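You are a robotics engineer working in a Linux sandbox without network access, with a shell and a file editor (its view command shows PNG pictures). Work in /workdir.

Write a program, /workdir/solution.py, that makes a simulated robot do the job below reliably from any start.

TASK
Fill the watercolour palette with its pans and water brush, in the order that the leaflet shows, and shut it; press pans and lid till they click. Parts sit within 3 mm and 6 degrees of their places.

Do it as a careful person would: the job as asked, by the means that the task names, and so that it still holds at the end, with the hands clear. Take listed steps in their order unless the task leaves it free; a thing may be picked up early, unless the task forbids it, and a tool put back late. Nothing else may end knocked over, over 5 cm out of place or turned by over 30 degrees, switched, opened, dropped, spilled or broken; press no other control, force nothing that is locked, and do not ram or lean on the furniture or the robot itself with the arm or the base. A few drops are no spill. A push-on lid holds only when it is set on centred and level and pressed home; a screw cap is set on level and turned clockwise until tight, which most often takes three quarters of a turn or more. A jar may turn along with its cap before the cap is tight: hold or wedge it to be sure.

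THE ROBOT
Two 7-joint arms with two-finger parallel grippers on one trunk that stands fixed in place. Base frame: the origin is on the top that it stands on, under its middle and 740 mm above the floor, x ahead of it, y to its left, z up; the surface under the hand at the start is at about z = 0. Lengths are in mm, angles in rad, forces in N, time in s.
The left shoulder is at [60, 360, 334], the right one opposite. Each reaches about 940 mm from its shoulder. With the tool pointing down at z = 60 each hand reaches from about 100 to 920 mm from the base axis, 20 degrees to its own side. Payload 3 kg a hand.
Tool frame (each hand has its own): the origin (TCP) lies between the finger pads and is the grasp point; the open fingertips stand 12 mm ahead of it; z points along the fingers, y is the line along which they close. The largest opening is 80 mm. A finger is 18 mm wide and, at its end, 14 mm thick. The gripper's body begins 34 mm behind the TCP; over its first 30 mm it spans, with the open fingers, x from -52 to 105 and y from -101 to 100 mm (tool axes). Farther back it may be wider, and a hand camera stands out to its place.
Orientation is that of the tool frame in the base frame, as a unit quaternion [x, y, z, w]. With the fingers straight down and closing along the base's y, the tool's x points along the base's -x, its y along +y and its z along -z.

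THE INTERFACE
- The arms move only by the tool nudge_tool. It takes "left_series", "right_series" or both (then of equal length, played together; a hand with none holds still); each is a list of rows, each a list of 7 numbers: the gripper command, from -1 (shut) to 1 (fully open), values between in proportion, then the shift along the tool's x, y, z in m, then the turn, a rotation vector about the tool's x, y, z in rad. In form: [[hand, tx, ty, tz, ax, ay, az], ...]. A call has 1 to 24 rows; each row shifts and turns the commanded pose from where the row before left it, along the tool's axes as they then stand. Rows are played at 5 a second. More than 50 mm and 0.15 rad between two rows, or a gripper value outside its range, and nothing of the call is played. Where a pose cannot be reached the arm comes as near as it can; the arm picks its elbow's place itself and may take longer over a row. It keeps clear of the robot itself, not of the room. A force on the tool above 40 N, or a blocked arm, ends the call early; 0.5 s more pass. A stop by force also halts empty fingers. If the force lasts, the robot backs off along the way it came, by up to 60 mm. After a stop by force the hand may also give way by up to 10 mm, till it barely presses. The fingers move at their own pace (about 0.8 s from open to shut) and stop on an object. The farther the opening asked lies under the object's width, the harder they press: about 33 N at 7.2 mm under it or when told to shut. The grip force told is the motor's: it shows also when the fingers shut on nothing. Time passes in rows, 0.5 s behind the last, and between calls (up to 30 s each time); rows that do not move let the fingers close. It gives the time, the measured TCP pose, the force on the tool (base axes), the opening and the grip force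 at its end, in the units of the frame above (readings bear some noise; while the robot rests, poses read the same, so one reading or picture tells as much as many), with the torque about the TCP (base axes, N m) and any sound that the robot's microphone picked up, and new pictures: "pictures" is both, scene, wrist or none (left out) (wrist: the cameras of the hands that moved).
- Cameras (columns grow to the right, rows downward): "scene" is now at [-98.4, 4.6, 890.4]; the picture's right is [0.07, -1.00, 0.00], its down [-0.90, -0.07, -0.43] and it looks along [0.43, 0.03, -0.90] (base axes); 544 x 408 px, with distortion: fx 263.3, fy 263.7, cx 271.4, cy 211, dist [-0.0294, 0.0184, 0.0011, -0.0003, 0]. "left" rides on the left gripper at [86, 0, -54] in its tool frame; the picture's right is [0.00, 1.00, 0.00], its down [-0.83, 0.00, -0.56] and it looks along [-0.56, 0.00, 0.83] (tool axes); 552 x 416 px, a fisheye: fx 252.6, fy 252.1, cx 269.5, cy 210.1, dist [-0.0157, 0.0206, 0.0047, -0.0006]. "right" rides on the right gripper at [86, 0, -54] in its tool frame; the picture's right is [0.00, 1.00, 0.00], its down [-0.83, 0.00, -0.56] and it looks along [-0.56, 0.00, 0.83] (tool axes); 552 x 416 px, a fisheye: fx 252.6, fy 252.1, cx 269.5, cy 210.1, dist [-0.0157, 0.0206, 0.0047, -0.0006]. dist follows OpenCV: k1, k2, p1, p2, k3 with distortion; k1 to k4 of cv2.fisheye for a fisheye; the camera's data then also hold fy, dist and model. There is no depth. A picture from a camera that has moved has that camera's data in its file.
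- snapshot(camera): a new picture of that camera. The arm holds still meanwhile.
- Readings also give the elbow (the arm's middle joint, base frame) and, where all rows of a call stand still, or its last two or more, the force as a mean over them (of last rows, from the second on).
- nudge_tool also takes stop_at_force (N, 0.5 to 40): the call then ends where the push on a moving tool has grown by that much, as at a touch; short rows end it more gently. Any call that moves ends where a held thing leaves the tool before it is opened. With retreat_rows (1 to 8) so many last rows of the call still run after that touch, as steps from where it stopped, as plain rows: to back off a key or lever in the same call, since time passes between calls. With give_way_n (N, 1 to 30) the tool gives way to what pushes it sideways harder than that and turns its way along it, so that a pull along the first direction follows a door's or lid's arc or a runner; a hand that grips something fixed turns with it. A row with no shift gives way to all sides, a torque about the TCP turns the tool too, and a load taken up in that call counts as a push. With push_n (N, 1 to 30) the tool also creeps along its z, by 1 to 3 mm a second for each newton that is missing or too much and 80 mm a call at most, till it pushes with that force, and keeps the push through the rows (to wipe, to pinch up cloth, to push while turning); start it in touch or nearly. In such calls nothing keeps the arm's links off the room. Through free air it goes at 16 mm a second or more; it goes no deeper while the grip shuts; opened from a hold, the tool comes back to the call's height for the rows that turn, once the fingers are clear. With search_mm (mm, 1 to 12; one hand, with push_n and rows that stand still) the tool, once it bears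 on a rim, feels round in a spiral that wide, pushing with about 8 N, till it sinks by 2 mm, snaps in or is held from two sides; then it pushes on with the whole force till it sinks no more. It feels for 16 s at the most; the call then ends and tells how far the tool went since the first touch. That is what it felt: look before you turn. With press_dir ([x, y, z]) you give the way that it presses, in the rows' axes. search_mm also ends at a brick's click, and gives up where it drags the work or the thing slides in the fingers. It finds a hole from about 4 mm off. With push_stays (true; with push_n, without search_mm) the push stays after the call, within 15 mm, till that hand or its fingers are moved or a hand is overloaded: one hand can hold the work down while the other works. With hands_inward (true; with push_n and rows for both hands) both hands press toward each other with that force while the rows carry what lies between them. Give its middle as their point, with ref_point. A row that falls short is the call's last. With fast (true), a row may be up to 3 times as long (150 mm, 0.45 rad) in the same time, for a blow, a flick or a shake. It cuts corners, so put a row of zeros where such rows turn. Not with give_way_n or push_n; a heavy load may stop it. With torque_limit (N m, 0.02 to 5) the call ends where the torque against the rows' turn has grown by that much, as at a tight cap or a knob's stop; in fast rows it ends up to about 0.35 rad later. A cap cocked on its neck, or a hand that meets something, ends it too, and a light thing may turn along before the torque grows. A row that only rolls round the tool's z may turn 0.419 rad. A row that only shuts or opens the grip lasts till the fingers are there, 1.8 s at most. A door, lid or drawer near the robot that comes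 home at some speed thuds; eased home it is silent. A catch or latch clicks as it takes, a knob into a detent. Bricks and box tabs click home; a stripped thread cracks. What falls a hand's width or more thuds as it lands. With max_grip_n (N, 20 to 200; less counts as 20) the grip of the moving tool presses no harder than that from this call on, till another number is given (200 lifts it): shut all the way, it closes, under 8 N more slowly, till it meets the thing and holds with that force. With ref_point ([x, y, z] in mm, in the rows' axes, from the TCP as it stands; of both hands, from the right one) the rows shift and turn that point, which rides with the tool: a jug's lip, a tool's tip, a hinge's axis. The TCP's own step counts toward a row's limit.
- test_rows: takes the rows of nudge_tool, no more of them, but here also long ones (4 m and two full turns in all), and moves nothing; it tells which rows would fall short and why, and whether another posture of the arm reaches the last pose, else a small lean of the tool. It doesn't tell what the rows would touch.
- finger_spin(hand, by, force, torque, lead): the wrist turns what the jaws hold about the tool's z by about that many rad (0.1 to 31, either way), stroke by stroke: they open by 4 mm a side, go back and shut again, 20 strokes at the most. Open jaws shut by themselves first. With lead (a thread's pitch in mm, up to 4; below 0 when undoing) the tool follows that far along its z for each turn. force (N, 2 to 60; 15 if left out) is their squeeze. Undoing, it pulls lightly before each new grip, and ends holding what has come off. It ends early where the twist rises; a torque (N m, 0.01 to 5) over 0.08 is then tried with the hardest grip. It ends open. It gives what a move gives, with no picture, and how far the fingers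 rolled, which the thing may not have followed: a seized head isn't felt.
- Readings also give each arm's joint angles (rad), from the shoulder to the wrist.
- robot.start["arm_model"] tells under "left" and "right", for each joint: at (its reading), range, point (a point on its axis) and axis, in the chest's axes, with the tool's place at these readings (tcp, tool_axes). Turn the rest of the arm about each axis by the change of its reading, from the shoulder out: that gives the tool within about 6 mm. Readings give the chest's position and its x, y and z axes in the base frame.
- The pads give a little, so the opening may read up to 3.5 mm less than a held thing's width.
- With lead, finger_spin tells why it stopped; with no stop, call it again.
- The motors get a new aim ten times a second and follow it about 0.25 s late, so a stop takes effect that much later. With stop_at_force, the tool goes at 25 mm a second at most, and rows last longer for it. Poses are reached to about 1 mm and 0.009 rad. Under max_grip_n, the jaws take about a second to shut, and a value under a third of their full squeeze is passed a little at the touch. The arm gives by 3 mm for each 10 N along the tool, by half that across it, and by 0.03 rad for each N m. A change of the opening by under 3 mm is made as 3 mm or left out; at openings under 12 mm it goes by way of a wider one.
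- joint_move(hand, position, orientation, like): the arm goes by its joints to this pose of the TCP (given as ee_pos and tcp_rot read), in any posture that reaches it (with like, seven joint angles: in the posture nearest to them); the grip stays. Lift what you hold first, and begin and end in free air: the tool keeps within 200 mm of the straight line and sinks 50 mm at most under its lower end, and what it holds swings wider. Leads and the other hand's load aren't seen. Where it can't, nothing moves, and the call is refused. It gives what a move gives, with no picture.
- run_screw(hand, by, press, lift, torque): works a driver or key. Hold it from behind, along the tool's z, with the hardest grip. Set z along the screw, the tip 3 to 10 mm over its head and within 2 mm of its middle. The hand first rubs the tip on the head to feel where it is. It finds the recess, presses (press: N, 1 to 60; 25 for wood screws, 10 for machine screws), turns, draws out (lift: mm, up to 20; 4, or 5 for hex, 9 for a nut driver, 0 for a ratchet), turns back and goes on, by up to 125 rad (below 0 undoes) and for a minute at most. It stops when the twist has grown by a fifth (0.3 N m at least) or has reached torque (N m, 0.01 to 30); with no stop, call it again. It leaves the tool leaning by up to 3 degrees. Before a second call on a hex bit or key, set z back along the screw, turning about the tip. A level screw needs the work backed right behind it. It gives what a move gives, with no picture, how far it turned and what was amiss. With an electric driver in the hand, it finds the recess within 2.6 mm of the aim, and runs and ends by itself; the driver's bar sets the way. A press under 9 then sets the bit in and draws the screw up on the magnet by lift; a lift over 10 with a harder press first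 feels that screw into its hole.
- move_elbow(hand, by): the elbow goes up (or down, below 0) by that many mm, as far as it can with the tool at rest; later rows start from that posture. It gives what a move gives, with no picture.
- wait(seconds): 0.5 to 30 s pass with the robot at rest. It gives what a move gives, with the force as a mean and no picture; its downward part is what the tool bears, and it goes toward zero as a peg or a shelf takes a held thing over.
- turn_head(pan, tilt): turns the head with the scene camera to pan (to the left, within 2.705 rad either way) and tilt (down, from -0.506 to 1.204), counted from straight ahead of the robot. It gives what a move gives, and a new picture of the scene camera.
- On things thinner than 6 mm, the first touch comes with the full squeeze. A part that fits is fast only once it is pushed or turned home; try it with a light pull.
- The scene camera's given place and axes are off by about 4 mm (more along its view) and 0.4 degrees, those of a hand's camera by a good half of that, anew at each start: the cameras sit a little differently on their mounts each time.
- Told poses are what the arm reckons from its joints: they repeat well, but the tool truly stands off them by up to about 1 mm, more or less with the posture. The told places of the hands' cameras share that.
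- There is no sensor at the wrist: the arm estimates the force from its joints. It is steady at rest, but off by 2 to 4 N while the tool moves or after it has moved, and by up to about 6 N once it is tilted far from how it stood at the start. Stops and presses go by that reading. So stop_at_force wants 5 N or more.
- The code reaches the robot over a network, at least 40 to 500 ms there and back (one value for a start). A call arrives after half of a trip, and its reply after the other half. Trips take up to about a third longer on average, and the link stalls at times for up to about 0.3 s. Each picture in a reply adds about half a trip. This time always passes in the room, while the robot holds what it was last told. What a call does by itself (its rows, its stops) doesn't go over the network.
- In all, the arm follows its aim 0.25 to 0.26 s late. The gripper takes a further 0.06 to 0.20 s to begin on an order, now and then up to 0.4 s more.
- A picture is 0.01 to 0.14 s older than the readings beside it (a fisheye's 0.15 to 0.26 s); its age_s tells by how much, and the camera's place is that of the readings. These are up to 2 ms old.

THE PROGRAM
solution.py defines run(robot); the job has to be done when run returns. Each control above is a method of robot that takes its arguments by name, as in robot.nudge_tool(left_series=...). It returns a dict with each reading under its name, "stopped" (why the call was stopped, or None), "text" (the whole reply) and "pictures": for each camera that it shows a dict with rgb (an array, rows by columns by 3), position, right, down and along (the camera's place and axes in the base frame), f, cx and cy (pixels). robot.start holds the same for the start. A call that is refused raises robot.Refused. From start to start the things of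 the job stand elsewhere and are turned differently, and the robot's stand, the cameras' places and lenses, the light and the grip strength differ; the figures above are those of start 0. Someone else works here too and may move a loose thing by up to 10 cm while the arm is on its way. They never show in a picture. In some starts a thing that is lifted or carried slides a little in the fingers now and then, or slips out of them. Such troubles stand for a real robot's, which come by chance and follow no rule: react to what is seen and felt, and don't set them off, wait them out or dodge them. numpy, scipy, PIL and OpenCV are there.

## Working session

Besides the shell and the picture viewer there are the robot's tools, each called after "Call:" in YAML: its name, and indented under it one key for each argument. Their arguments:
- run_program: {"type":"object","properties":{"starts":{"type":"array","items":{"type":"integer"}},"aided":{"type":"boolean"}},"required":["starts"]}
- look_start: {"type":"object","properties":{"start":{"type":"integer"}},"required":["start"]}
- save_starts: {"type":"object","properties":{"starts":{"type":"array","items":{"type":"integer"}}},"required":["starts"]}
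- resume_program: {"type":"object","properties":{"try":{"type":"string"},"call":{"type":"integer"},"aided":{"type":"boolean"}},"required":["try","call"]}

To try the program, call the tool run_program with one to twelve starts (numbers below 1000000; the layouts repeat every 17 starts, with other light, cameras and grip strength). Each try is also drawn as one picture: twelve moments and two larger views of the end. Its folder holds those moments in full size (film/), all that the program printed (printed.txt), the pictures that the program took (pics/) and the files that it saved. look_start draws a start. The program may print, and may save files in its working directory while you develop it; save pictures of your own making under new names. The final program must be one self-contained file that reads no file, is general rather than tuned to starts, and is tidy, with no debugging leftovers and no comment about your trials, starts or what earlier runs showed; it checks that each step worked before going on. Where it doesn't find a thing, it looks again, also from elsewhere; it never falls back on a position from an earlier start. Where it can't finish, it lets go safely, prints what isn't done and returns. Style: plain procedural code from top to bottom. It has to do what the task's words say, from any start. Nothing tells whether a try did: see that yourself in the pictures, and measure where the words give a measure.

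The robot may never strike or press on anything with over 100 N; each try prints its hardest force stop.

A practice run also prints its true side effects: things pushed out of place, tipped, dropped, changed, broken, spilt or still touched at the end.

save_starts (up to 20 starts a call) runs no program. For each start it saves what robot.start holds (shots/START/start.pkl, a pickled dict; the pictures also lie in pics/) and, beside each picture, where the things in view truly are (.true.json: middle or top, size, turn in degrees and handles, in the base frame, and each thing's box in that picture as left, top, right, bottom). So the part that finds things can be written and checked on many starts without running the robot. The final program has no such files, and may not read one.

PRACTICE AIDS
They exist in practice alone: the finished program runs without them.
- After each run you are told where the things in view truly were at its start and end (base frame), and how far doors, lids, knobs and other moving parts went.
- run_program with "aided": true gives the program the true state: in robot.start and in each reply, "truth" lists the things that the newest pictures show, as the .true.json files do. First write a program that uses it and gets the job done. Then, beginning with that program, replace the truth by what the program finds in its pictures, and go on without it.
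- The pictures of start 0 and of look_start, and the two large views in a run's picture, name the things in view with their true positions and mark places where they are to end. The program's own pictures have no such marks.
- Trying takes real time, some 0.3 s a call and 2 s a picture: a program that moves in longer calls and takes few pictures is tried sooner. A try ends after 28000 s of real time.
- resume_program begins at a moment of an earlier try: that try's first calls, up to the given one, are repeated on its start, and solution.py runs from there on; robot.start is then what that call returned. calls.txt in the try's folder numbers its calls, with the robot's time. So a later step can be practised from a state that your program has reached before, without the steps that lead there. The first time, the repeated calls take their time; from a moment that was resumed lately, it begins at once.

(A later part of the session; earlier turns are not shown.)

```bash
cd /workdir/dev; cat parts/50_move.py parts/60_plan.py
```

```text
# ---------------------------------------------------------------- moving the arms

def tool_frame(pose):
    return frame(pose[:3], turn([pose[3], pose[4], 0]) @ turn([0, 0, pose[5]]) @ DOWN)


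def middle_yaw(arm, place):
    return np.arctan2(place[1] - arm.side * SHOULDER[1], place[0] - SHOULDER[0]) + arm.yaw


def pose_for(arm, tool):
    tilt = tilt_to(-tool[:3, 2])
    yaw = heading(turn(-tilt) @ tool[:3, :3] @ DOWN)
    return np.r_[tool[:3, 3], tilt[:2], wrap(yaw, middle_yaw(arm, tool[:3, 3] - 207 * tool[:3, 2]))]


def lifted(pose, height):
    return pose + [0, 0, height, 0, 0, 0]


def backed(pose, distance):
    return pose - np.r_[tool_frame(pose)[:3, 2] * distance, 0, 0, 0]


def strain(arm, tool):
    """0 where the arm reaches a tool frame with ease, 1 at its limits and infinite beyond them."""
    along = tool[:3, 2]
    wrist = tool[:3, 3] - 207 * along - SHOULDER * [1, arm.side, 1]
    sideways = wrist - along * (wrist @ along)
    margin = min(np.hypot(*wrist[:2]) - arm.span[0],
                 arm.span[1] - np.linalg.norm(wrist - 88 * sideways / np.linalg.norm(sideways)))
    if margin >= 0:
        twist = abs(pose_for(arm, tool)[5] - middle_yaw(arm, tool[:3, 3] - 207 * along))
        margin = min(margin, 100 * (2.75 - twist))
    return max(0.0, 1 - margin / 30) ** 2 if margin >= 0 else np.inf


@lru_cache
def hand_points(opening):
    points = []
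    for (low, high), step in zip(hand_boxes(opening), (7, 7, 9, 9, 12, 12, 40, 12)):
        points += product(*[np.linspace(a, b, 2 + int((b - a) / step)) for a, b in zip(low[:2], high[:2])],
                          (low[2], high[2] - 10, high[2]))
    return np.array(points)


def loaded_points(job):
    """Points on the hand and on what it holds, in the tool's frame."""
    if not job.held:
        return hand_points(round(job.opening))
    return np.vstack([hand_points(round(width(job))), apply(job.grip, corners(SIZES[job.held]))])


def room(job, tool, points, boxes=()):
    """How far points of the tool stay from the table, the leaflet, the arms' feet and the boxes."""
    points = apply(tool, points)
    gaps = [points[:, 2].min() + 1.5,
            np.hypot(points[:, 0] - SHOULDER[0], np.abs(points[:, 1]) - SHOULDER[1]).min() - FOOT_RADIUS]
    if job.leaflet is not None:
        gaps.append(before_leaflet(job.leaflet, points).min() - 6)
    low = points[points[:, 2] < 60]
    return min(gaps + [box_distance(low, T, size).min() for T, size in boxes if len(low)])


def raised(pose, points, height=TRAVEL_HEIGHT):
    return lifted(pose, max(0, height - apply(tool_frame(pose), points)[:, 2].min()))


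def measured(job):
    hand = job.arm.hand
    return frame(job.reading[hand + '_ee_pos'], Rotation.from_quat(job.reading[hand + '_tcp_rot']).as_matrix())


def width(job):
    return job.reading[job.arm.hand + '_gripper_width']


def poses_along(start, way, step, angle):
    poses = [start]
    for goal in way:
        change = goal - poses[-1]
        count = int(max(np.linalg.norm(change[:3]) / step, np.linalg.norm(change[3:]) / angle)) + 1
        poses += list(np.linspace(poses[-1], goal, count + 1)[1:])
    return poses


def rows_along(job, way, step, angle):
    frames = [tool_frame(pose) for pose in poses_along(job.pose, way, step, angle)]
    changes = [np.linalg.inv(a) @ b for a, b in zip(frames, frames[1:])]
    return np.array([[2 * job.opening / OPEN - 1, *T[:3, 3] / 1000, *Rotation.from_matrix(T[:3, :3]).as_rotvec()]
                     for T in changes]).tolist()


def move(job, way, **options):
    """Plays the way and notes a click. Raises if the arm was stopped or fell short."""
    rows = rows_along(job, way, 45, 0.12)
    for first in range(0, len(rows), 24):
        job.reading = job.robot.nudge_tool(**{job.arm.hand + '_series': rows[first:first + 24]}, **options)
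        job.clicked |= 'snap' in job.reading['text']
        if job.reading['stopped'] or 'out of reach' in job.reading['text']:
            job.pose = pose_for(job.arm, measured(job))
            raise RuntimeError(job.reading['stopped'] or 'the arm fell short')
    job.pose = way[-1]


def aim(job, pose, **options):
    """Moves to a pose nearby, making up for how far the hand stands off its last order."""
    move(job, [job.pose + pose - pose_for(job.arm, measured(job))], **options)


def set_fingers(job, opening):
    job.opening = opening
    move(job, [job.pose])


def route(job, goal, then=()):
    """A way to the goal that passes over all things, straight or by the arm's lane, along which the arm can
    go and then go on. None if there is none."""
    points, arm = loaded_points(job), job.arm
    ends = [raised(job.pose, points), raised(goal, points)]
    lane = []
    for pose in ends:
        place = (arm.lane[0], np.clip(pose[1], *arm.lane[1:]), pose[2])
        yaw = np.clip(pose[5], middle_yaw(arm, place) - 2.6, middle_yaw(arm, place) + 2.6)
        lane.append(raised(np.array([*place, 0, 0, yaw]), points))
    for way in (ends, [ends[0], *lane, ends[1]]):
        tools = [tool_frame(pose) for pose in poses_along(way[0], way[1:], 20, 0.15)]
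        least = min(0, room(job, tools[0], points))
        if all(room(job, T, points) >= least and apply(T, points)[:, 2].min() > TRAVEL_HEIGHT - 6 for T in tools):
            with suppress(job.robot.Refused):
                rows = rows_along(job, [*way, goal, *then], 300, 0.8)
                if 'fall short' not in job.robot.test_rows(**{arm.hand + '_series': rows})['text']:
                    return [*way, goal]
    return None


def travel(job, goal):
    way = route(job, goal)
    if way is None:
        raise RuntimeError('there is no clear way for the arm')
    move(job, way)


def swing(job, arm, pose, joints):
    """Takes the arm by its joints to a pose in another posture."""
    orientation = Rotation.from_matrix(tool_frame(pose)[:3, :3]).as_quat()
    job.reading = job.robot.joint_move(hand=arm.hand, position=pose[:3].tolist(), orientation=orientation.tolist(),
                                       like=joints)
    job.arm, job.pose = arm, pose_for(arm, measured(SimpleNamespace(arm=arm, reading=job.reading)))


def photograph(job):
    hand = job.arm.hand
    return develop(job.robot.snapshot(camera=hand)['pictures'][hand], measured(job), width(job))


def look(job):
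    """A picture from the working hand, with the camera where it truly sits."""
    view = photograph(job)
    job.view = moved_view(view, frame(view['tool'][:3, :3] @ job.mounts[job.arm.hand]))
    return job.view


def calibrate(job):
    """Measures how the camera sits on the hand, with the open fingers seen against several backgrounds."""
    start, errors = job.pose, []
    for tilt, yaw in product((0, -0.3, 0.3), (0, -0.4, 0.4)):
        move(job, [start + [0, 0, 0, 0, tilt, yaw]])
        error = mount_error(photograph(job))
        errors += [] if error is None else [error]
        if len(errors) == 4:
            break
    job.mounts[job.arm.hand] = np.median(errors or [np.zeros(3)], axis=0)
    print('mount', job.arm.hand, np.round(errors, 1).tolist())  # dev


def use_arm(job, arm):
    """Brings this arm in, in this posture, and parks the other one."""
    if job.arm is NEAR and arm is not NEAR:
        travel(job, NEAR.gate)
        swing(job, FAR, FAR.gate, FAR.joints)
    if job.arm.hand != arm.hand:
        job.opening = OPEN
        travel(job, PARK[job.arm.hand])
        job.arm = RIGHT if arm is RIGHT else FAR
        job.pose = pose_for(job.arm, measured(job))
    if arm.hand not in job.mounts:
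        calibrate(job)
    if arm is NEAR and job.arm is not NEAR:
        travel(job, FAR.gate)
        swing(job, NEAR, NEAR.gate, NEAR.joints)


# ---------------------------------------------------------------- choosing grips and places

def obstacles(job, *but):
    """Frames and sizes of all that lies about, but for the named things."""
    boxes = [(T, SIZES[name]) for name, T in job.places.items() if T is not None and name not in but]
    if 'palette' not in but and job.places['palette'] is not None:
        boxes += [(job.places['palette'] @ frame(HOMES[name]), SIZES[name]) for name in job.done]
    return boxes + job.rests + [(job.board, BOARD - 3 * UP)]


def grips(name, T):
    """Ways to take a thing, as (cost, tool frame, opening, grip)."""
    R = T[:3, :3]
    upright = np.abs(R[2]).argmax() if name in PANS else 2
    up = R[:, upright] * np.sign(R[2, upright])
    if name in PANS:
        axes = [axis for axis in (0, 1) if axis != upright]
        options = product(axes, (0, 0.35, -0.35, 0.7, -0.7), (0,), (0,), LEANS, (1, 4), (15, 9))
    elif name == 'lid':
        options = product((0,), (0,), (0, 15, -15, 30, -30), (0,), LEANS[3:-3], (1,), (20,))
    else:
        options = product((0,), (0,), (0, 10, -10, 20, -20, 56, -56), (0, 0.17, -0.17, 0.3, -0.3), LEANS[3:-3],
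                          (3.5,), (18, 10))
    for (axis, skew, shift, roll, lean, depth, slack), sign in product(options, (1, -1)):
        rolled = turn(R[:, 1] * roll)
        closing, above = rolled @ turn(up * skew) @ R[:, axis] * sign, rolled @ up
        along = turn(closing * lean) @ -above
        tool = frame(T[:3, 3] + R[:, 1] * shift + above * (12 * np.cos(lean) + 9 * abs(np.sin(lean)) - depth),
                     np.c_[np.cross(closing, along), closing, along])
        cost = (2 * abs(skew) + abs(shift) / 60 + abs(roll) + max(lean, -1.6 * lean) + angle_between(along, -UP)
                + 0.4 * (slack < 15) - 0.05 * depth)
        opening = min(OPEN, np.abs(closing @ rolled @ R) @ SIZES[name] + slack)
        yield cost, tool, round(opening), np.linalg.inv(tool) @ frame(T[:3, 3], rolled @ R)


def fits_well(grip):
    """Whether a pan is held by its ends, level, and high enough for the fingers to stay off the palette."""
    return abs(grip[1, 0]) > 0.99 and grip[2, 2] < -0.99 and 9.5 < grip[2, 3] < 14 and abs(grip[0, 3]) < 5.5


def seats(job, name):
    """The frames, in the palette's, in which a thing is at home, with their cost."""
    if name == 'brush':
        return [(2 * abs(roll), frame(HOMES[name], turn([0, 0, 0 if job.barrel_first else np.pi]) @ turn([0, roll, 0])))
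                for roll in (0, 0.15, -0.15, 0.3, -0.3)]
    return [(0, frame(HOMES[name], turn([0, 0, yaw]))) for yaw in (0, np.pi)]


def home_pose(job, arm, name, grip, seat):
    """The pose that sets the held thing home; the brush is let go with the fingers just above the pans."""
    pose = pose_for(arm, job.places['palette'] @ seat @ np.linalg.inv(grip))
    return raised(pose, hand_points(18), job.places['palette'][2, 3] + 13.3) if name == 'brush' else pose


def ways_home(job, arm, name, grip):
    """(cost, pose, seat) for taking a thing home in this grip, best first."""
    ways = []
    for cost, seat in seats(job, name) if name not in PANS or fits_well(grip) else ():
        if strain(arm, job.places['palette'] @ seat @ np.linalg.inv(grip)) < np.inf:
            pose = home_pose(job, arm, name, grip, seat)
            tool = tool_frame(pose)
            gap = room(job, tool, hand_points(round(min(OPEN, SIZES[name][0] + 8))), obstacles(job, name, 'palette'))
            over_filled_wells = name in PANS and tool[:3, 0] @ job.places['palette'][:3, 1] > 0
            if gap > 1.5:
                ways.append((cost + strain(arm, tool) + 1 / gap + 3 * over_filled_wells, pose, seat))
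    return sorted(ways, key=lambda way: way[0])


def rest_leans(grip):
    """(cost, lean) for setting a pan down so that it comes to lie upright or, failing that, on its side."""
    leans = []
    for lean in LEANS[3:]:
        tip = angle_between(DOWN @ turn([0, lean, 0]) @ grip[:3, 2], UP)
        if tip < 0.72 or abs(tip - np.pi / 2) < 0.1:
            leans.append((2 + 0.5 * abs(lean) + (2 * tip if tip < 0.72 else 5), lean))
    return leans


def ways_down(job):
    """(cost, pose) for setting the held thing down where it can be taken afresh, best first."""
    name, arm, points = job.held, job.arm, loaded_points(job)
    ways = [(9, lifted(pose_for(arm, job.source @ np.linalg.inv(job.grip)), 0.5))]
    if name in PANS and job.places['palette'] is not None:
        straight = frame((0, 0, 11), DOWN @ turn([0, 0, -np.pi / 2]))
        takers = [(other, *way[:2]) for other in ARMS for way in ways_home(job, other, name, straight)[:1]]
        spots = apply(job.board, list(product(np.arange(-75, 70, 20), np.arange(-200, 201, 20), (9,))))
        free = np.min([box_distance(spots, T, size) for T, size in obstacles(job, name)[:-1]], axis=0)
        for spot, gap in zip(spots[free > 28], free[free > 28]):
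            onward = min([cost + (other is not RIGHT) + strain(other, tool_frame(np.r_[spot + 11 * UP, home[3:]]))
                          + np.linalg.norm(spot - home[:3]) / 500 for other, cost, home in takers], default=np.inf)
            for (cost, lean), quarter in product(rest_leans(job.grip) if onward < np.inf else (), range(4)):
                R = turn([0, 0, heading(job.places['palette']) + quarter * np.pi / 2]) @ DOWN @ turn([0, lean, 0])
                place = np.r_[(spot - R @ job.grip[:3, 3])[:2], BOARD[2] + 1 - (points @ R[2]).min()]
                pose = pose_for(arm, frame(place, R))
                crosswise = abs((R @ job.grip[:3, 0]) @ job.places['palette'][:3, 1])
                ways.append((cost + onward + max(0, 2 - gap / 30) + strain(arm, frame(place, R)) + 0.3 * crosswise
                             + 0.03 * abs(pose[5] - job.pose[5]) - 3, pose))
    boxes, opened = obstacles(job, name), hand_points(round(min(OPEN, width(job) + 9)))
    return (way for way in sorted(ways, key=lambda way: way[0])
            if way[0] == 9 or way[0] < np.inf and room(job, tool_frame(way[1]), opened, boxes) > 2)


def pick_plans(job, name):
    """(cost, arm, pose, opening, grip, home pose or None) for the best ways to take a thing."""
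    options = []
    for cost, tool, opening, grip in grips(name, job.places[name]):
        down = min(rest_leans(grip), default=(np.inf,))[0] if name in PANS else np.inf
        for arm in ARMS:
            total = cost + strain(arm, tool) + 0.5 * (arm is not RIGHT) + 0.4 * (arm is not job.arm)
            if total < np.inf and strain(arm, tool @ frame((0, 0, -65))) < np.inf:
                onward, home = min([(down, None)] + [way[:2] for way in ways_home(job, arm, name, grip)[:1]],
                                   key=lambda way: way[0])
                total += onward + sum(angle_between(tool[:3, 1], other) < 0.2 for other in job.failures)
                options += [(total, arm, tool, opening, grip, home)] * bool(total < np.inf)
    boxes, plans = obstacles(job, name), []
    for cost, arm, tool, opening, grip, home in sorted(options, key=lambda option: option[0]):
        if len(plans) < 60 and room(job, tool, hand_points(opening), boxes) > 2:
            gap = min(room(job, tool @ frame((0, 0, -back)), hand_points(opening), boxes) for back in (10, 25, 65))
            plans += [(cost, arm, pose_for(arm, tool), opening, grip, home)] * bool(gap > 2)
    return plans
```

```bash
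cd /workdir/dev; cat parts/70_steps.py; cat lib.py rec.py brief.py build.sh
```

```text
# ---------------------------------------------------------------- looking round

def missing(job):
    return [name for name, T in job.places.items() if T is None]


def survey(job):
    """Looks over the table and at the leaflet from above the near edge, and finds what shows from there."""
    use_arm(job, RIGHT)
    job.opening, views = OPEN, []
    for y in (0, 170, 340):
        travel(job, np.array([300.0, y, 220, 0, 0, 0]))
        views.append(look(job))
    if job.hues is None:
        job.leaflet, job.hues, job.barrel_first = study_leaflet(job, views)
        job.board = find_board(job, views)
    if job.board is None:
        raise RuntimeError('the board was not found')
    for name in job.places:
        job.places[name] = find_thing(job, views, name)
        print('  ', name, brief(job.places[name]))  # dev
    return views


def study_leaflet(job, views):
    """Faces the leaflet from one place after another till two pictures agree on what it asks for."""
    views = list(views)
    for x, z, y in product((330, 370), (190,), (250, 85, -60, 170, 20, 330, -130)):
        travel(job, np.array([x, y, z, 0, -0.3, 0]))
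        views.append(look(job))
        leaflet = find_leaflet(views[:3] + views[3:][-1:])
        readings = [read_leaflet(view, leaflet) for view in views] if leaflet is not None else []
        readings = [reading for reading in readings if reading is not None]
        for (hues, barrel), (other_hues, other_barrel) in zip(readings, readings[1:]):
            if barrel == other_barrel and np.abs(wrap(hues - other_hues)).max() < 0.12:
                print('leaflet', len(views), brief(leaflet), np.degrees(hues).round(), barrel)  # dev
                return leaflet, dict(zip(PANS, hues + wrap(other_hues - hues) / 2)), barrel
    raise RuntimeError('the leaflet could not be read')


def search(job, views, wanted):
    """Goes to where the camera sees most of the places and sides not seen yet, till the wanted things show."""
    frames, weights = [], []
    for x, y in product(np.arange(-180, 181, 40), np.arange(-280, 281, 40)):
        outside = np.array([abs(x), abs(y)]) - BOARD[:2] / 2
        frames.append(job.board @ frame((x, y, 9)))
        weights.append(1 if outside.max() < 30 else 0.2)
        for yaw in np.arange(4) * np.pi / 2:
            frames.append(job.board @ frame((x, y, 9), turn([0, 0, yaw]) @ turn([0, np.pi / 2, 0])))
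            fell_off = 0 < outside.max() < 30 and (outside > 0) * np.sign([x, y]) @ [np.cos(yaw), np.sin(yaw)] > 0.5
            weights.append(2 if fell_off else 0.1 * (outside.max() < 30))
    frames, weights = np.array(frames), np.array(weights)
    for view in views:
        weights[paint_area(view, frames) > 150] *= 0.05
    lookouts = []
    for x, y, yaw in product(np.arange(-200, 161, 60), np.arange(-300, 301, 75), np.arange(8) * np.pi / 4):
        tool = frame(apply(job.board, (x, y, 125)), turn([0, 0, yaw]) @ DOWN)
        if room(job, tool, hand_points(OPEN)) > 15:
            view = dict(moved_view(job.view, tool @ np.linalg.inv(job.view['tool'])), tool=tool, opening=OPEN)
            lookouts += [(arm, tool, paint_area(view, frames) > 150) for arm in (RIGHT, FAR) if strain(arm, tool) < 0.3]
    for _ in range(30):
        if not set(wanted) & set(missing(job)):
            return
        gains = [weights[seen].sum() * (1 if arm is job.arm else 0.6) for arm, _, seen in lookouts]
        arm, tool, seen = lookouts.pop(int(np.argmax(gains)))
        use_arm(job, arm)
        job.opening = OPEN
        way = route(job, pose_for(arm, tool))
        print('lookout', arm.hand, np.round(pose_for(arm, tool), 1), round(max(gains), 1), way is not None)  # dev
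        if way is not None:
            move(job, way)
            weights[seen] *= 0.15
            view = look(job)
            for name in missing(job):
                job.places[name] = find_thing(job, [view], name)
                print('  ', name, brief(job.places[name]))  # dev


# ---------------------------------------------------------------- handling things

def approach(job, name):
    """Chooses arm and grip, and brings the open hand over the thing. Returns the grip."""
    plans = pick_plans(job, name)
    for arm in {id(plan[1]): plan[1] for plan in plans}.values():
        for cost, _, pose, opening, grip, home in islice((plan for plan in plans if plan[1] is arm), 20):
            use_arm(job, arm)
            job.opening = opening
            if route(job, backed(pose, 65), [pose]) and (home is None or route(job, lifted(home, 30), [home])):
                print('plan', name, 'RFN'[[a is arm for a in ARMS].index(True)], round(cost, 2), np.round(pose, 2), opening, None if home is None else np.round(home, 2))  # dev
                if name == 'lid':
                    travel(job, lifted(home, 30))
                    if not refit(job, [look(job)], 'palette'):
                        raise RuntimeError('the palette has been moved')
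                travel(job, backed(pose, 65))
                return grip
    raise RuntimeError(f'there is no way to take {name}')


def pick_up(job, name):
    """Takes a thing and lifts it. False if it no longer lay as it had been seen, and nothing was touched."""
    grip, views = approach(job, name), []
    roll = np.linalg.inv(job.places[name]) @ tool_frame(job.pose) @ frame((0, 0, 65)) @ grip
    for back in (25, 0):
        views.append(look(job))
        if not refit(job, views, name):
            return False
        tool = job.places[name] @ roll @ np.linalg.inv(grip)
        pose = pose_for(job.arm, tool)
        if (np.abs(pose[3:] - job.pose[3:]).max() > 0.3 or strain(job.arm, tool) == np.inf
                or room(job, tool, hand_points(job.opening), obstacles(job, name)) < 0.5):
            return False
        job.failures.append(tool[:3, 1])
        aim(job, backed(pose, back), **({} if back else {'stop_at_force': 12}))
    set_fingers(job, 0)
    if width(job) < 0.7 * SIZES[name].min():
        raise RuntimeError(f'the fingers missed {name}')
    job.held, job.source = name, job.places[name] @ roll
    job.grip = np.linalg.inv(measured(job)) @ job.source
    job.grip[1, 3] = 0
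    if abs(grip[1, 0]) > 0.99 and abs(width(job) + 1 - SIZES[name][0]) < 1.5:
        across = job.grip[:3, 0] * np.sign(job.grip[1, 0])
        job.grip[:3, :3] = turn(np.cross(across, [0, 1, 0])) @ job.grip[:3, :3]
    elif name in PANS:
        job.grip[2, 3] = min(job.grip[2, 3], 9)
    print('   held', name, width(job), brief(job.grip))  # dev
    job.places[name] = None
    move(job, [backed(job.pose, 8), raised(backed(job.pose, 8), loaded_points(job))])
    return True


def let_go(job, opening):
    """Opens the fingers where they are, and lifts the hand clear."""
    job.held = None
    set_fingers(job, opening)
    move(job, [lifted(job.pose, 8), raised(lifted(job.pose, 8), loaded_points(job), TRAVEL_HEIGHT + 15)])


def put_down(job):
    """Sets the held thing down where it can be taken afresh."""
    name = job.held
    for cost, pose in islice(ways_down(job), 25):
        way = route(job, raised(pose, loaded_points(job)), [pose])
        if way is not None:
            print('down', name, round(cost, 2), np.round(pose, 2))  # dev
            move(job, way + [lifted(pose, 10)])
            with suppress(RuntimeError):
                aim(job, pose, stop_at_force=8)
            T = measured(job) @ job.grip
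            let_go(job, min(OPEN, width(job) + 9))
            tip = tilt_to(T[:3, 2]) * (T[2, 2] > 0.7)
            job.places[name] = frame(T[:3, 3], turn(-tip) @ T[:3, :3])
            refit(job, [look(job)], name)
            return
    raise RuntimeError(f'there is no place to set {name} down')


def watch(job):
    """Measures the palette and the held thing in one picture."""
    view = look(job)
    fit_grip(job, view)
    if not refit(job, [view], 'palette'):
        raise RuntimeError('the palette has been moved')


def press(job):
    """Pushes down till something clicks or the force is firm, then eases off."""
    for _ in range(6):
        if job.clicked or job.reading[job.arm.hand + '_force'][2] > 28:
            break
        move(job, [lifted(job.pose, -2.5)])
        print('   press', job.reading[job.arm.hand + '_ee_pos'], job.reading[job.arm.hand + '_force'], job.clicked)  # dev
    move(job, [lifted(job.pose, measured(job)[2, 3] - job.pose[2])])


def sink_in(job, seat):
    """Lowers a pan or the lid, and feels about till it sinks past the rim."""
    name = job.held
    rim = 4.0 if name in PANS else 7.0
    offsets = [(0, 0, 0)] * (2 if name in PANS else 1) + [(0, 1, 0), (0, -1, 0), (0.8, 0, 0), (-0.8, 0, 0)]
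    offsets += [(0, 0, 0.012), (0, 0, -0.012), (0, 2, 0), (0, -2, 0), *product((1.1, -1.1), (1.1, -1.1), (0,))]
    for x, y, yaw in offsets:
        pose = home_pose(job, job.arm, name, job.grip, seat @ level(x, y, 0, yaw))
        for gap in (rim + 3.5, rim + 1.8, rim - 3.3):
            aim(job, lifted(pose, gap))
        gap = measured(job)[2, 3] - pose[2]
        print('   sink', (x, y, yaw), np.round(pose_for(job.arm, measured(job)) - pose, 3), job.reading[job.arm.hand + '_force'])  # dev
        if job.clicked or gap < rim - 1.5:
            return
        if name in PANS:
            view = look(job)
            refit(job, [view], 'palette')
            fit_grip(job, view, job.places['palette'][2, 3] + HOMES[name][2] + rim)
        move(job, [lifted(job.pose, gap - rim + 9)])
        if name in PANS and not fits_well(job.grip):
            break
    raise RuntimeError(f'{name} did not sink into its place')


def take_home(job):
    """Carries the held thing to the palette and leaves it there. False if this grip or arm won't do."""
    name = job.held
    if name not in PANS or fits_well(job.grip):
        fit_grip(job, look(job))
    for _, pose, seat in ways_home(job, job.arm, name, job.grip):
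        way = route(job, raised(pose, loaded_points(job)), [pose])
        if way is not None:
            break
    else:
        return False
    move(job, way)
    for gap in (10, 7) if name in PANS else (12, 2):
        if name == 'lid':
            fit_grip(job, look(job))
        else:
            watch(job)
        if name in PANS and not fits_well(job.grip):
            return False
        aim(job, lifted(home_pose(job, job.arm, name, job.grip, seat), gap + 9 * (name == 'lid')), stop_at_force=15)
    job.clicked = False
    if name == 'brush':
        watch(job)
        aim(job, home_pose(job, job.arm, name, job.grip, seat))
    else:
        sink_in(job, seat)
        press(job)
    let_go(job, min(OPEN, SIZES[name][0] + (20 if name == 'lid' else 6 if name == 'brush' else 8)))
    job.places[name] = job.places['palette'] @ seat @ frame(axes=turn([0, -np.arcsin(seat[0, 2] * np.sign(seat[0, 0])), 0]))
    return True


def sits_home(job, name):
    """Looks whether a thing lies in its place in the palette."""
    views = [look(job)]
    if name != 'lid' and not refit(job, views, 'palette') or not refit(job, views, name):
        return False
    T = np.linalg.inv(job.places['palette'] @ frame(HOMES[name])) @ job.places[name]
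    print('   sits', name, brief(T))  # dev
    return np.abs(T[:2, 3]).max() < 2.5 and abs(T[2, 3]) < 4 and abs(T[0, 0]) > 0.997 and T[2, 2] > 0.99


def press_with_fingertips(job, name):
    """Presses on a thing that lies in its place. True if it clicks or already lies as deep as it goes."""
    top = job.places['palette'] @ frame(HOMES[name]) @ frame((0, 0, SIZES[name][2] / 2 + 12))
    pose = np.r_[top[:3, 3], 0, 0, job.pose[5]]
    job.opening = 0
    travel(job, lifted(pose, 20))
    aim(job, lifted(pose, 9))
    aim(job, lifted(pose, -1.5))
    gap = measured(job)[2, 3] - pose[2]
    print('   fingertips', gap)  # dev
    if gap < 2.8:
        press(job)
    move(job, [lifted(job.pose, 35)])
    return job.clicked or gap < 1.5


def recover(job):
    """After a mishap: lifts the hand, and sets down what it still holds."""
    if job.held and width(job) < 0.7 * SIZES[job.held].min():
        job.held = None
    with suppress(RuntimeError):
        move(job, [raised(lifted(job.pose, 8), loaded_points(job))])
    if job.held:
        put_down(job)


def bring_home(job, name):
    """Takes one thing to its place, by way of the board where it needs another grip or arm."""
    job.failures = []
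    for _ in range(14):
        try:
            if job.places[name] is None or job.places['palette'] is None:
                search(job, survey(job), [name, 'palette'])
            if job.places[name] is None or job.places['palette'] is None:
                break
            if not pick_up(job, name):
                continue
            if not take_home(job):
                put_down(job)
                job.failures = []
            elif sits_home(job, name) and (job.clicked or name == 'brush' or press_with_fingertips(job, name)):
                del job.places[name]
                job.done.append(name)
                print('DONE', name, job.reading['t'])  # dev
                return
        except RuntimeError as trouble:
            print(f'{name}: {trouble}; looking again')
            recover(job)
            job.places[name] = None
    raise RuntimeError(f'{name} could not be brought home')


# ---------------------------------------------------------------- the job

def run(robot):
    job = SimpleNamespace(robot=robot, reading=robot.start, arm=RIGHT, opening=OPEN, mounts={}, clicked=False,
                          leaflet=None, board=None, hues=None, rests=[], held=None, done=[],
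                          places=dict.fromkeys(['palette', 'lid', 'brush', *PANS]))
    try:
        job.pose = pose_for(RIGHT, measured(job))
        move(job, [np.r_[350, job.pose[1:]]])
        swing(job, FAR, PARK['left'], PARK_JOINTS)
        job.arm = RIGHT
        job.pose = pose_for(RIGHT, measured(job))
        search(job, survey(job), list(job.places))
        if job.places['brush'] is not None:
            job.rests = [(job.places['brush'] @ frame((0, y, -9.5)), REST) for y in (REST_Y, -REST_Y)]
        for name in ORDER:
            bring_home(job, name)
    except (RuntimeError, robot.Refused) as trouble:
        print(f'Stopped: {trouble}')
    with suppress(RuntimeError, robot.Refused):
        if job.held:
            recover(job)
        job.opening = OPEN
        move(job, [raised(job.pose, loaded_points(job), 2 * TRAVEL_HEIGHT)])
    left = [name for name in ORDER if name not in job.done]
    print('Not done: ' + ', '.join(left) if left else 'The palette is filled and shut.')
import glob
_src=''.join(open(f).read() for f in sorted(glob.glob('/workdir/dev/parts/*.py'))+['/workdir/dev/brief.py'])
exec(compile(_src,'/tmp/all.py','exec')); open('/tmp/all.py','w').write(_src)
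from rl import *
from PIL import Image
def dev(c):
    r=c['reading']; h=c['hand']
    return develop(c,frame(r[h+'_ee_pos'],Rotation.from_quat(r[h+'_tcp_rot']).as_matrix()),r[h+'_gripper_width'])
def views(run): return [dev(c) for c in shots(run) if c['hand']!='scene']
def truths(vs):
    T={}
    for v in vs:
        for t in v['truth'] or []: T[(t['name'],tuple(t['centre']))]=t
    return list(T.values())
def ruled(im,xs,ys,g=10):
    im=np.ascontiguousarray(bright(im))
    for i in range(1,len(xs)):
        if xs[i]//g!=xs[i-1]//g: cv2.line(im,(0,i),(8,i),(0,255,0)); cv2.putText(im,str(int(round(xs[i]))),(10,i+4),0,0.35,(0,255,0))
    for i in range(1,len(ys)):
        if ys[i]//g!=ys[i-1]//g: cv2.line(im,(i,0),(i,8),(0,255,0)); cv2.putText(im,str(int(round(ys[i]))),(i-8,18),0,0.35,(0,255,0))
    return im
def old(f):
    import view as V
    c,s,r=V.load(f); c=dict(c); c.update(hand='right',reading=s,truth=r.get('truth')); return dev(c)
def overlay(v,T,model,reach=1,margin=2.0,blockers=(),zoom=4,pad=25,box=None):
    sm=model(apply(np.linalg.inv(T),v['eye'])); e=find_edges(v,T,sm,reach,blockers,margin)
    im=(255*np.clip(v['rgb']/np.percentile(v['rgb'],98),0,1)**0.75).astype(np.uint8)
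    im=cv2.resize(im,None,fx=zoom,fy=zoom,interpolation=cv2.INTER_CUBIC)
    px=project(v,apply(T,sm[:,:3]))
    if e is not None:
        for p,c in zip(e[1],e[4]): cv2.circle(im,tuple(((p+0.5)*zoom-0.5).round().astype(int)),2 if zoom>2 else 1,(255,0,0) if c>0.06 else (0,0,255),-1)
        for p in project(v,apply(T,e[0])): cv2.circle(im,tuple(((p+0.5)*zoom-0.5).round().astype(int)),1,(0,255,0),-1)
    lo=np.maximum((px.min(0)-pad)*zoom,0).astype(int); hi=((px.max(0)+pad)*zoom).astype(int)
    if box: c=(px.mean(0)*zoom).astype(int); lo=np.maximum(c-np.array(box)//2,0); hi=lo+box
    return im[lo[1]:hi[1],lo[0]:hi[0]][::-1,::-1]
def corrected(v,m): return moved_view(v,frame(v['tool'][:3,:3]@m))
def cviews(run):
    vs=views(run); out={}
    for h in ('left','right'):
        ms=[m for m in (mount_error(v) for v in [v for v in vs if v['hand']==h and v['opening']>79][:4]) if m is not None]
        out[h]=np.median(ms,0) if ms else np.zeros(3)
    return [corrected(v,out[v['hand']]) for v in vs]
HUES=dict(zip(PANS,np.radians([50,24,1,-27,-93,-145,121])))
def newjob(**k):
    return SimpleNamespace(**dict(dict(arm=RIGHT,opening=OPEN,leaflet=None,board=None,hues=HUES,barrel_first=True,rests=[],held=None,done=[],failures=[],places=dict.fromkeys(['palette','lid','brush',*PANS])),**k))


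# ---- development wrapper: records every call
import pickle as _pickle, traceback as _tb
class _Rec:
    def __init__(self, robot):
        self._r = robot; self.start = robot.start; self.Refused = robot.Refused; self.log = [('start', {}, dict(robot.start))]
    def __getattr__(self, name):
        f = getattr(self._r, name)
        def call(**kw):
            try: r = f(**kw)
            except self._r.Refused as e:
                self.log.append((name, kw, str(e))); raise
            self.log.append((name, kw, dict(r))); return r
        return call
_run = run
def run(robot):
    rec = _Rec(robot)
    try: _run(rec)
    finally: _pickle.dump(rec.log, open('rec.pkl', 'wb'))


def brief(T):
    if T is None: return None
    tilt = tilt_to(T[:3, 2])
    return '(%.1f %.1f %.1f | %.1f %.1f yaw %.1f)' % (*T[:3, 3], *np.degrees(tilt[:2]), np.degrees(heading(turn(-tilt) @ T[:3, :3])))
np.set_printoptions(suppress=True, linewidth=200)
#!/bin/bash
cd /workdir/dev
if [ "$1" = final ]; then cat parts/*.py | grep -v '# dev$' > ../solution.py; else cat parts/*.py brief.py rec.py > ../solution.py; fi
python -m py_compile ../solution.py; wc -l ../solution.py
```

```bash
cd /workdir/dev; cat rl.py view.py; sed -n 1,150p ../runs/011_start0/printed.txt | cut -c1-170
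```

```text
import pickle,numpy as np
from view import sheet,bright
np.set_printoptions(precision=2,suppress=True,linewidth=170)
def log(run): return pickle.load(open(f'/workdir/runs/{run}/rec.pkl','rb'))
def shots(run):
    L=log(run); out=[]; last=L[0][2]
    for i,(n,kw,r) in enumerate(L):
        if isinstance(r,str): continue
        if 'left_ee_pos' in r: last=r
        if i and r.get('pictures'):
            for h,c in r['pictures'].items():
                c=dict(c); c.update(hand=h,reading=last,truth=r.get('truth'),call=i); out.append(c)
    return out
def show(cs,out='/tmp/a.png',cols=3,scale=1): sheet([bright(c['rgb'][::-1,::-1]) for c in cs],out,cols,scale)
import pickle,numpy as np,cv2,sys,glob
from PIL import Image
def load(f):
    r,s=pickle.load(open(f,'rb')); p=list(r['pictures'].values())[0]; return p,s,r
def bright(im,g=None):
    im=im.astype(np.float32); g=g or 235/np.percentile(im,99)
    return np.clip(im*g,0,255).astype(np.uint8)
def sheet(ims,out,cols=3,scale=1):
    ims=[cv2.resize(i,None,fx=scale,fy=scale,interpolation=cv2.INTER_CUBIC) if scale!=1 else i for i in ims]
    H=max(i.shape[0] for i in ims); W=max(i.shape[1] for i in ims)
    ims=[np.pad(i,((0,H-i.shape[0]),(0,W-i.shape[1]),(0,0))) for i in ims]
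    while len(ims)%cols: ims.append(np.zeros_like(ims[0]))
    Image.fromarray(np.vstack([np.hstack(ims[i:i+cols]) for i in range(0,len(ims),cols)])).save(out)
if __name__=='__main__':
    out,cols,scale=sys.argv[1],int(sys.argv[2]),float(sys.argv[3])
    sheet([bright((load(f)[0]['rgb'] if f.endswith('pkl') else np.array(Image.open(f).convert('RGB')))[::-1,::-1]) for f in sys.argv[4:]],out,cols,scale)
mount right [[0.4, -0.3, -3.2], [0.2, -0.1, -3.5], [0.5, -0.6, -3.1], [0.2, -0.8, -3.4]]
leaflet 13 (520.3 200.0 0.0 | -0.4 -64.2 yaw -0.4) [  50.   24.    1.  -28.  -93. -145.  120.] True
   palette (258.2 138.9 11.4 | -0.0 0.0 yaw 0.2)
   lid (358.3 139.3 15.6 | -0.2 -2.0 yaw 0.3)
   brush (434.1 140.0 24.4 | 1.0 -0.0 yaw 0.5)
   pan 1 (233.5 -88.4 12.0 | 0.0 -0.0 yaw 66.5)
   pan 2 (225.4 306.9 12.2 | -0.0 -0.0 yaw 6.4)
   pan 3 (242.3 -34.1 12.0 | 0.0 0.0 yaw 111.3)
   pan 4 (393.5 328.9 11.9 | -0.0 0.0 yaw 135.2)
   pan 5 (353.8 -3.7 11.9 | -0.0 0.0 yaw 167.0)
   pan 6 (442.9 295.6 11.9 | 0.0 0.0 yaw 11.8)
   pan 7 (433.6 246.9 11.8 | -0.0 0.0 yaw 172.1)
plan pan 1 R 0.44 [233.53 -88.35  23.05   0.    -0.    -0.41] 39 [265.85 213.97  29.41  -0.     0.     1.57]
   refit pan 1 1.0 (233.7 -87.0 12.0 | 0.0 0.0 yaw 65.5)
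   refit pan 1 1.0 (233.9 -87.1 12.1 | 0.0 0.0 yaw 66.0)
   held pan 1 29.1 (0.2 0.0 11.3 | -0.0 179.9 yaw 90.0)
   grip pan 1 0.77 46 (-0.0 -0.8 -0.0 | 0.2 0.0 yaw 0.0)
   grip pan 1 0.65 39 (-0.0 -2.1 -0.0 | -1.8 0.0 yaw 0.0)
   refit palette 0.79 (260.5 139.3 11.3 | -0.1 -0.1 yaw 0.3)
   grip pan 1 0.97 58 (-0.0 -0.0 -0.0 | 0.2 0.0 yaw 0.0)
   refit palette 0.76 (260.5 139.5 11.2 | -0.0 -0.2 yaw 0.2)
   sink (0, 0, 0) [ 0.344 -0.576  3.317  0.005  0.003 -0.006] [-0.9, 0.1, 8.7]
   refit palette 0.8 (260.5 139.8 11.0 | -0.0 -0.2 yaw 0.2)
   grip pan 1 0.67 40 (-0.0 0.5 0.5 | 0.6 0.0 yaw 0.0)
   sink (0, 0, 0) [-0.237  0.923  1.715  0.001  0.    -0.001] [-0.5, 3.8, 3.5]
   press [267.9, 213.6, 30.5] [-1.6, 1.3, 8.0] False
   press [268.0, 213.9, 29.4] [-1.8, -0.4, 12.4] True
   refit palette 0.73 (261.1 139.2 11.8 | -0.2 -0.1 yaw 0.4)
   refit pan 1 0.65 (268.5 214.9 18.5 | -0.0 0.0 yaw -179.4)
   sits pan 1 (0.1 0.6 -0.1 | 0.2 0.1 yaw -179.8)
DONE pan 1 98.1
plan pan 2 R 2.34 [225.44 306.93  21.61  -0.02   0.17   3.25] 34 None
   refit pan 2 1.0 (227.9 308.8 12.0 | 0.0 0.0 yaw 6.5)
   refit pan 2 1.0 (228.0 308.3 12.1 | 0.0 0.0 yaw 6.5)
   held pan 2 18.2 (1.2 0.0 8.8 | -0.2 -170.0 yaw 179.9)
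down pan 2 -0.61 [262.74 299.16  21.85  -0.     0.17   3.15]
   refit pan 2 1.0 (262.9 299.1 12.0 | 0.0 -0.0 yaw 1.2)
plan pan 2 R 0.03 [262.88 299.1   23.03   0.    -0.     1.59] 45 [268.59 189.35  29.65  -0.    -0.     1.58]
   refit pan 2 1.0 (262.5 297.9 12.0 | 0.0 0.0 yaw 1.2)
   refit pan 2 1.0 (262.7 298.3 12.2 | -0.0 -0.0 yaw 1.0)
   held pan 2 29.1 (-0.2 0.0 10.4 | -0.0 179.8 yaw -90.0)
   grip pan 2 0.65 39 (0.0 0.5 0.0 | -0.7 0.0 yaw -0.0)
   grip pan 2 0.95 57 (-0.0 0.6 -0.0 | 2.1 -0.0 yaw 0.0)
   refit palette 0.78 (260.3 138.7 11.1 | -0.2 -0.1 yaw 0.3)
   grip pan 2 0.67 40 (-0.0 -0.8 -0.0 | -4.1 -0.0 yaw 0.0)
   refit palette 0.75 (260.3 139.3 11.2 | 0.0 -0.2 yaw 0.2)
   sink (0, 0, 0) [0.092 0.395 1.329 0.001 0.004 0.003] [-0.5, -0.5, 3.5]
   press [268.1, 189.0, 29.8] [-1.1, -3.1, 8.4] False
   press [268.3, 189.3, 28.6] [-2.1, -3.7, 13.0] False
   press [268.1, 189.0, 28.5] [-2.4, -5.5, 16.7] True
   refit palette 0.78 (260.8 139.4 11.5 | -0.2 -0.1 yaw 0.3)
   refit pan 2 1.0 (268.4 189.9 18.5 | -0.0 0.0 yaw 1.1)
   sits pan 2 (0.0 0.4 0.1 | 0.2 0.1 yaw 0.9)
DONE pan 2 139.6
plan pan 3 R 0.03 [242.26 -34.15  23.     0.     0.     0.37] 45 [268.45 164.49  29.46  -0.    -0.     1.58]
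   refit pan 3 1.0 (243.2 -33.4 12.0 | -0.0 0.0 yaw 112.4)
   refit pan 3 1.0 (243.3 -33.3 12.1 | -0.0 0.0 yaw 111.5)
   held pan 3 29.1 (0.3 0.0 10.7 | -0.0 -179.8 yaw 90.0)
   grip pan 3 1.0 60 (-0.0 -3.2 -0.0 | 0.2 0.0 yaw 0.0)
   grip pan 3 0.7 42 (0.0 -3.6 0.0 | -15.3 0.0 yaw 0.0)
   refit palette 0.79 (260.7 139.1 11.3 | -0.2 -0.1 yaw 0.3)
down pan 3 -0.39 [262.44 294.62  25.54  -0.17  -0.     1.58]
   refit pan 3 0.38 (261.4 298.8 12.0 | -0.0 -0.0 yaw -177.7)
plan pan 3 R 0.03 [261.43 298.78  23.02  -0.    -0.     1.61] 45 [268.35 164.22  29.27  -0.    -0.     1.58]
   refit pan 3 0.38 (261.6 299.6 12.0 | -0.0 0.0 yaw 179.5)
   refit pan 3 0.33 (261.4 292.7 11.9 | 0.0 0.0 yaw 1.0)
plan pan 3 R 0.59 [261.44 292.66  22.95   0.     0.     4.73] 45 [268.35 164.22  29.27  -0.    -0.     1.58]
   refit pan 3 1.0 (260.8 294.1 12.0 | 0.0 0.0 yaw 1.1)
   refit pan 3 1.0 (260.8 293.6 12.2 | -0.0 -0.0 yaw 1.1)
   held pan 3 29.1 (0.2 0.0 10.1 | 0.0 179.8 yaw 90.0)
   grip pan 3 0.67 40 (-0.0 -0.2 -0.0 | 1.6 0.0 yaw 0.0)
   grip pan 3 0.68 41 (-0.0 -1.9 -0.0 | -4.9 0.0 yaw 0.0)
   refit palette 0.8 (260.3 139.1 11.2 | -0.3 -0.1 yaw 0.3)
   grip pan 3 0.65 39 (-0.0 1.0 -0.0 | 5.6 0.0 yaw 0.0)
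   refit palette 0.74 (260.3 139.6 11.1 | -0.0 -0.1 yaw 0.3)
   sink (0, 0, 0) [-0.492  0.048  1.495 -0.003  0.002  0.001] [0.9, 2.7, 1.8]
   press [267.7, 163.5, 29.5] [0.0, 0.9, 7.3] False
   press [267.7, 163.6, 29.3] [-0.1, -0.5, 11.9] False
   press [267.8, 163.8, 28.4] [1.4, -1.5, 16.6] False
   press [267.8, 164.0, 28.4] [-0.5, -4.1, 23.7] True
   refit palette 0.74 (260.5 139.3 11.5 | -0.1 -0.1 yaw 0.3)
   refit pan 3 1.0 (267.8 164.3 18.5 | -0.0 0.0 yaw -179.9)
   sits pan 3 (-0.4 -0.1 -0.0 | 0.1 0.1 yaw 179.8)
DONE pan 3 199.2
plan pan 4 R 0.04 [393.5  328.88  22.92  -0.     0.     0.79] 45 [268.29 139.4   29.55  -0.    -0.     1.58]
   refit pan 4 1.0 (395.5 328.6 12.0 | 0.0 -0.0 yaw 135.8)
   refit pan 4 1.0 (395.6 328.6 12.1 | -0.0 0.0 yaw 135.7)
   held pan 4 29.1 (0.9 0.0 10.6 | -0.0 -179.7 yaw 90.0)
   grip pan 4 0.67 40 (0.0 -1.1 0.0 | 1.0 0.0 yaw 0.0)
   grip pan 4 0.67 40 (-0.0 -1.9 -0.0 | -5.5 0.0 yaw 0.0)
   refit palette 0.79 (260.3 139.1 11.4 | -0.1 -0.1 yaw 0.3)
   grip pan 4 0.73 44 (-0.0 1.6 -0.0 | 6.7 -0.0 yaw -0.0)
   refit palette 0.79 (260.1 139.5 11.1 | -0.0 -0.1 yaw 0.3)
   sink (0, 0, 0) [ 0.622  0.308  1.277  0.004 -0.001 -0.002] [-0.5, 1.0, 4.2]
   press [268.6, 139.0, 29.9] [-1.8, -1.0, 9.4] False
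   press [268.5, 139.1, 29.7] [-0.6, -0.2, 13.7] False
   press [268.1, 138.9, 28.7] [-1.6, -0.7, 17.4] True
   refit palette 0.77 (260.5 139.0 11.0 | -0.2 -0.1 yaw 0.2)
   refit pan 4 1.0 (268.3 139.2 18.5 | 0.0 0.0 yaw -179.7)
   sits pan 4 (0.1 0.2 0.5 | 0.2 0.1 yaw -180.0)
DONE pan 4 223.6
plan pan 5 R 0.03 [353.76  -3.73  22.86  -0.     0.     1.34] 45 [268.33 114.07  29.08  -0.    -0.     1.58]
   refit pan 5 1.0 (355.0 -4.2 12.0 | -0.0 0.0 yaw 165.3)
   refit pan 5 1.0 (354.8 -3.6 12.1 | 0.0 -0.0 yaw 164.5)
   held pan 5 29.1 (0.1 0.0 11.2 | 0.0 -179.8 yaw 90.0)
   grip pan 5 0.63 38 (-0.0 -1.1 -0.0 | 1.0 0.0 yaw 0.0)
   grip pan 5 0.68 41 (-0.0 -0.4 -0.0 | -0.1 0.0 yaw 0.0)
   refit palette 0.77 (259.9 139.4 11.1 | 0.0 -0.1 yaw 0.2)
   grip pan 5 0.8 48 (0.0 -5.3 0.0 | -19.9 0.0 yaw 0.0)
   refit palette 0.75 (259.9 139.4 10.7 | 0.0 -0.1 yaw 0.3)
down pan 5 -0.43 [263.47 -23.26  26.13  -0.35  -0.     1.58]
   refit pan 5 0.29 (264.3 -26.3 20.0 | 54.9 11.3 yaw -2.3)
plan pan 5 R 3.57 [265.72 -19.95  28.83   0.08   0.21   1.63] 45 None
   refit pan 5 1.0 (265.1 -28.3 21.5 | 73.9 31.5 yaw -1.6)
plan pan 5 R 4.49 [269.45 -24.27  33.49   0.03   0.45   1.86] 39 None
   refit pan 5 0.81 (265.3 -29.0 22.5 | 74.2 43.5 yaw -2.3)
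plan pan 5 R 6.44 [271.35 -24.48  34.14   0.18   0.34   1.28] 46 None
   refit pan 5 1.0 (265.0 -27.5 20.2 | 81.0 23.9 yaw -1.5)
   refit pan 5 0.48 (268.9 -25.3 20.0 | 90.0 17.6 yaw -1.2)
pan 5: the fingers missed pan 5; looking again
   palette (258.4 138.6 11.3 | 0.0 0.0 yaw 0.2)
   lid (358.5 139.4 15.4 | -0.1 -1.7 yaw 0.2)
   brush (434.5 140.2 24.4 | 0.5 0.0 yaw 0.7)
   pan 5 (253.8 -27.3 12.1 | 0.0 -0.0 yaw -2.1)
   pan 6 (442.9 295.6 11.9 | 0.0 0.0 yaw 13.3)
   pan 7 (433.5 247.0 11.8 | -0.0 0.0 yaw 171.9)
plan pan 5 R 0.03 [253.77 -27.3   23.06   0.    -0.     1.53] 45 [266.25 113.62  29.25   0.     0.     1.57]
   refit pan 5 1.0 (254.9 -27.3 12.0 | -0.0 0.0 yaw 0.6)
   refit pan 5 1.0 (255.1 -27.1 11.9 | -0.0 0.0 yaw 0.7)
   held pan 5 29.1 (0.1 0.0 10.3 | -0.0 -179.7 yaw -90.0)
   grip pan 5 0.63 38 (-0.0 2.7 0.0 | -0.1 0.0 yaw -0.0)
   grip pan 5 0.67 40 (0.0 -1.9 0.0 | -0.8 -0.0 yaw 0.0)
   refit palette 0.81 (259.9 139.0 11.0 | -0.1 -0.0 yaw 0.3)
   grip pan 5 0.83 50 (-0.0 6.3 -0.0 | 20.1 0.0 yaw -0.0)
   refit palette 0.72 (260.1 139.4 11.0 | 0.0 -0.1 yaw 0.2)
down pan 5 -0.43 [263.46 -23.91  25.36  -0.35  -0.     1.57]
   refit pan 5 0.2 (262.3 -28.1 20.8 | 49.0 18.0 yaw 0.1)
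plan pan 5 R 3.63 [263.68 -20.84  28.9   -0.03   0.27   1.7 ] 45 None
   refit pan 5 0.93 (263.9 -27.6 19.3 | 64.2 11.9 yaw 0.5)
   refit pan 5 0.55 (263.2 -20.9 17.2 | 68.3 4.6 yaw 0.3)
   held pan 5 28.9 (6.0 0.0 9.1 | 0.0 130.1 yaw -90.0)
down pan 5 -0.16 [263.48 -29.95  21.61  -0.87  -0.     1.57]
   refit pan 5 0.0 None
   palette (258.1 138.8 11.4 | 0.1 -0.0 yaw 0.3)
   lid (358.2 139.6 15.9 | 0.2 -2.9 yaw 0.3)
   brush (434.8 140.6 24.7 | 0.7 0.0 yaw 0.7)
   pan 5 (261.4 -44.5 15.4 | -89.9 -3.2 yaw -178.0)
   pan 6 (443.2 295.7 12.0 | -0.0 0.0 yaw 13.5)
   pan 7 (433.2 247.1 11.9 | -0.0 0.0 yaw 171.3)
plan pan 5 R 4.42 [261.41 -44.53  25.99  -0.87  -0.03   1.61] 45 None
```

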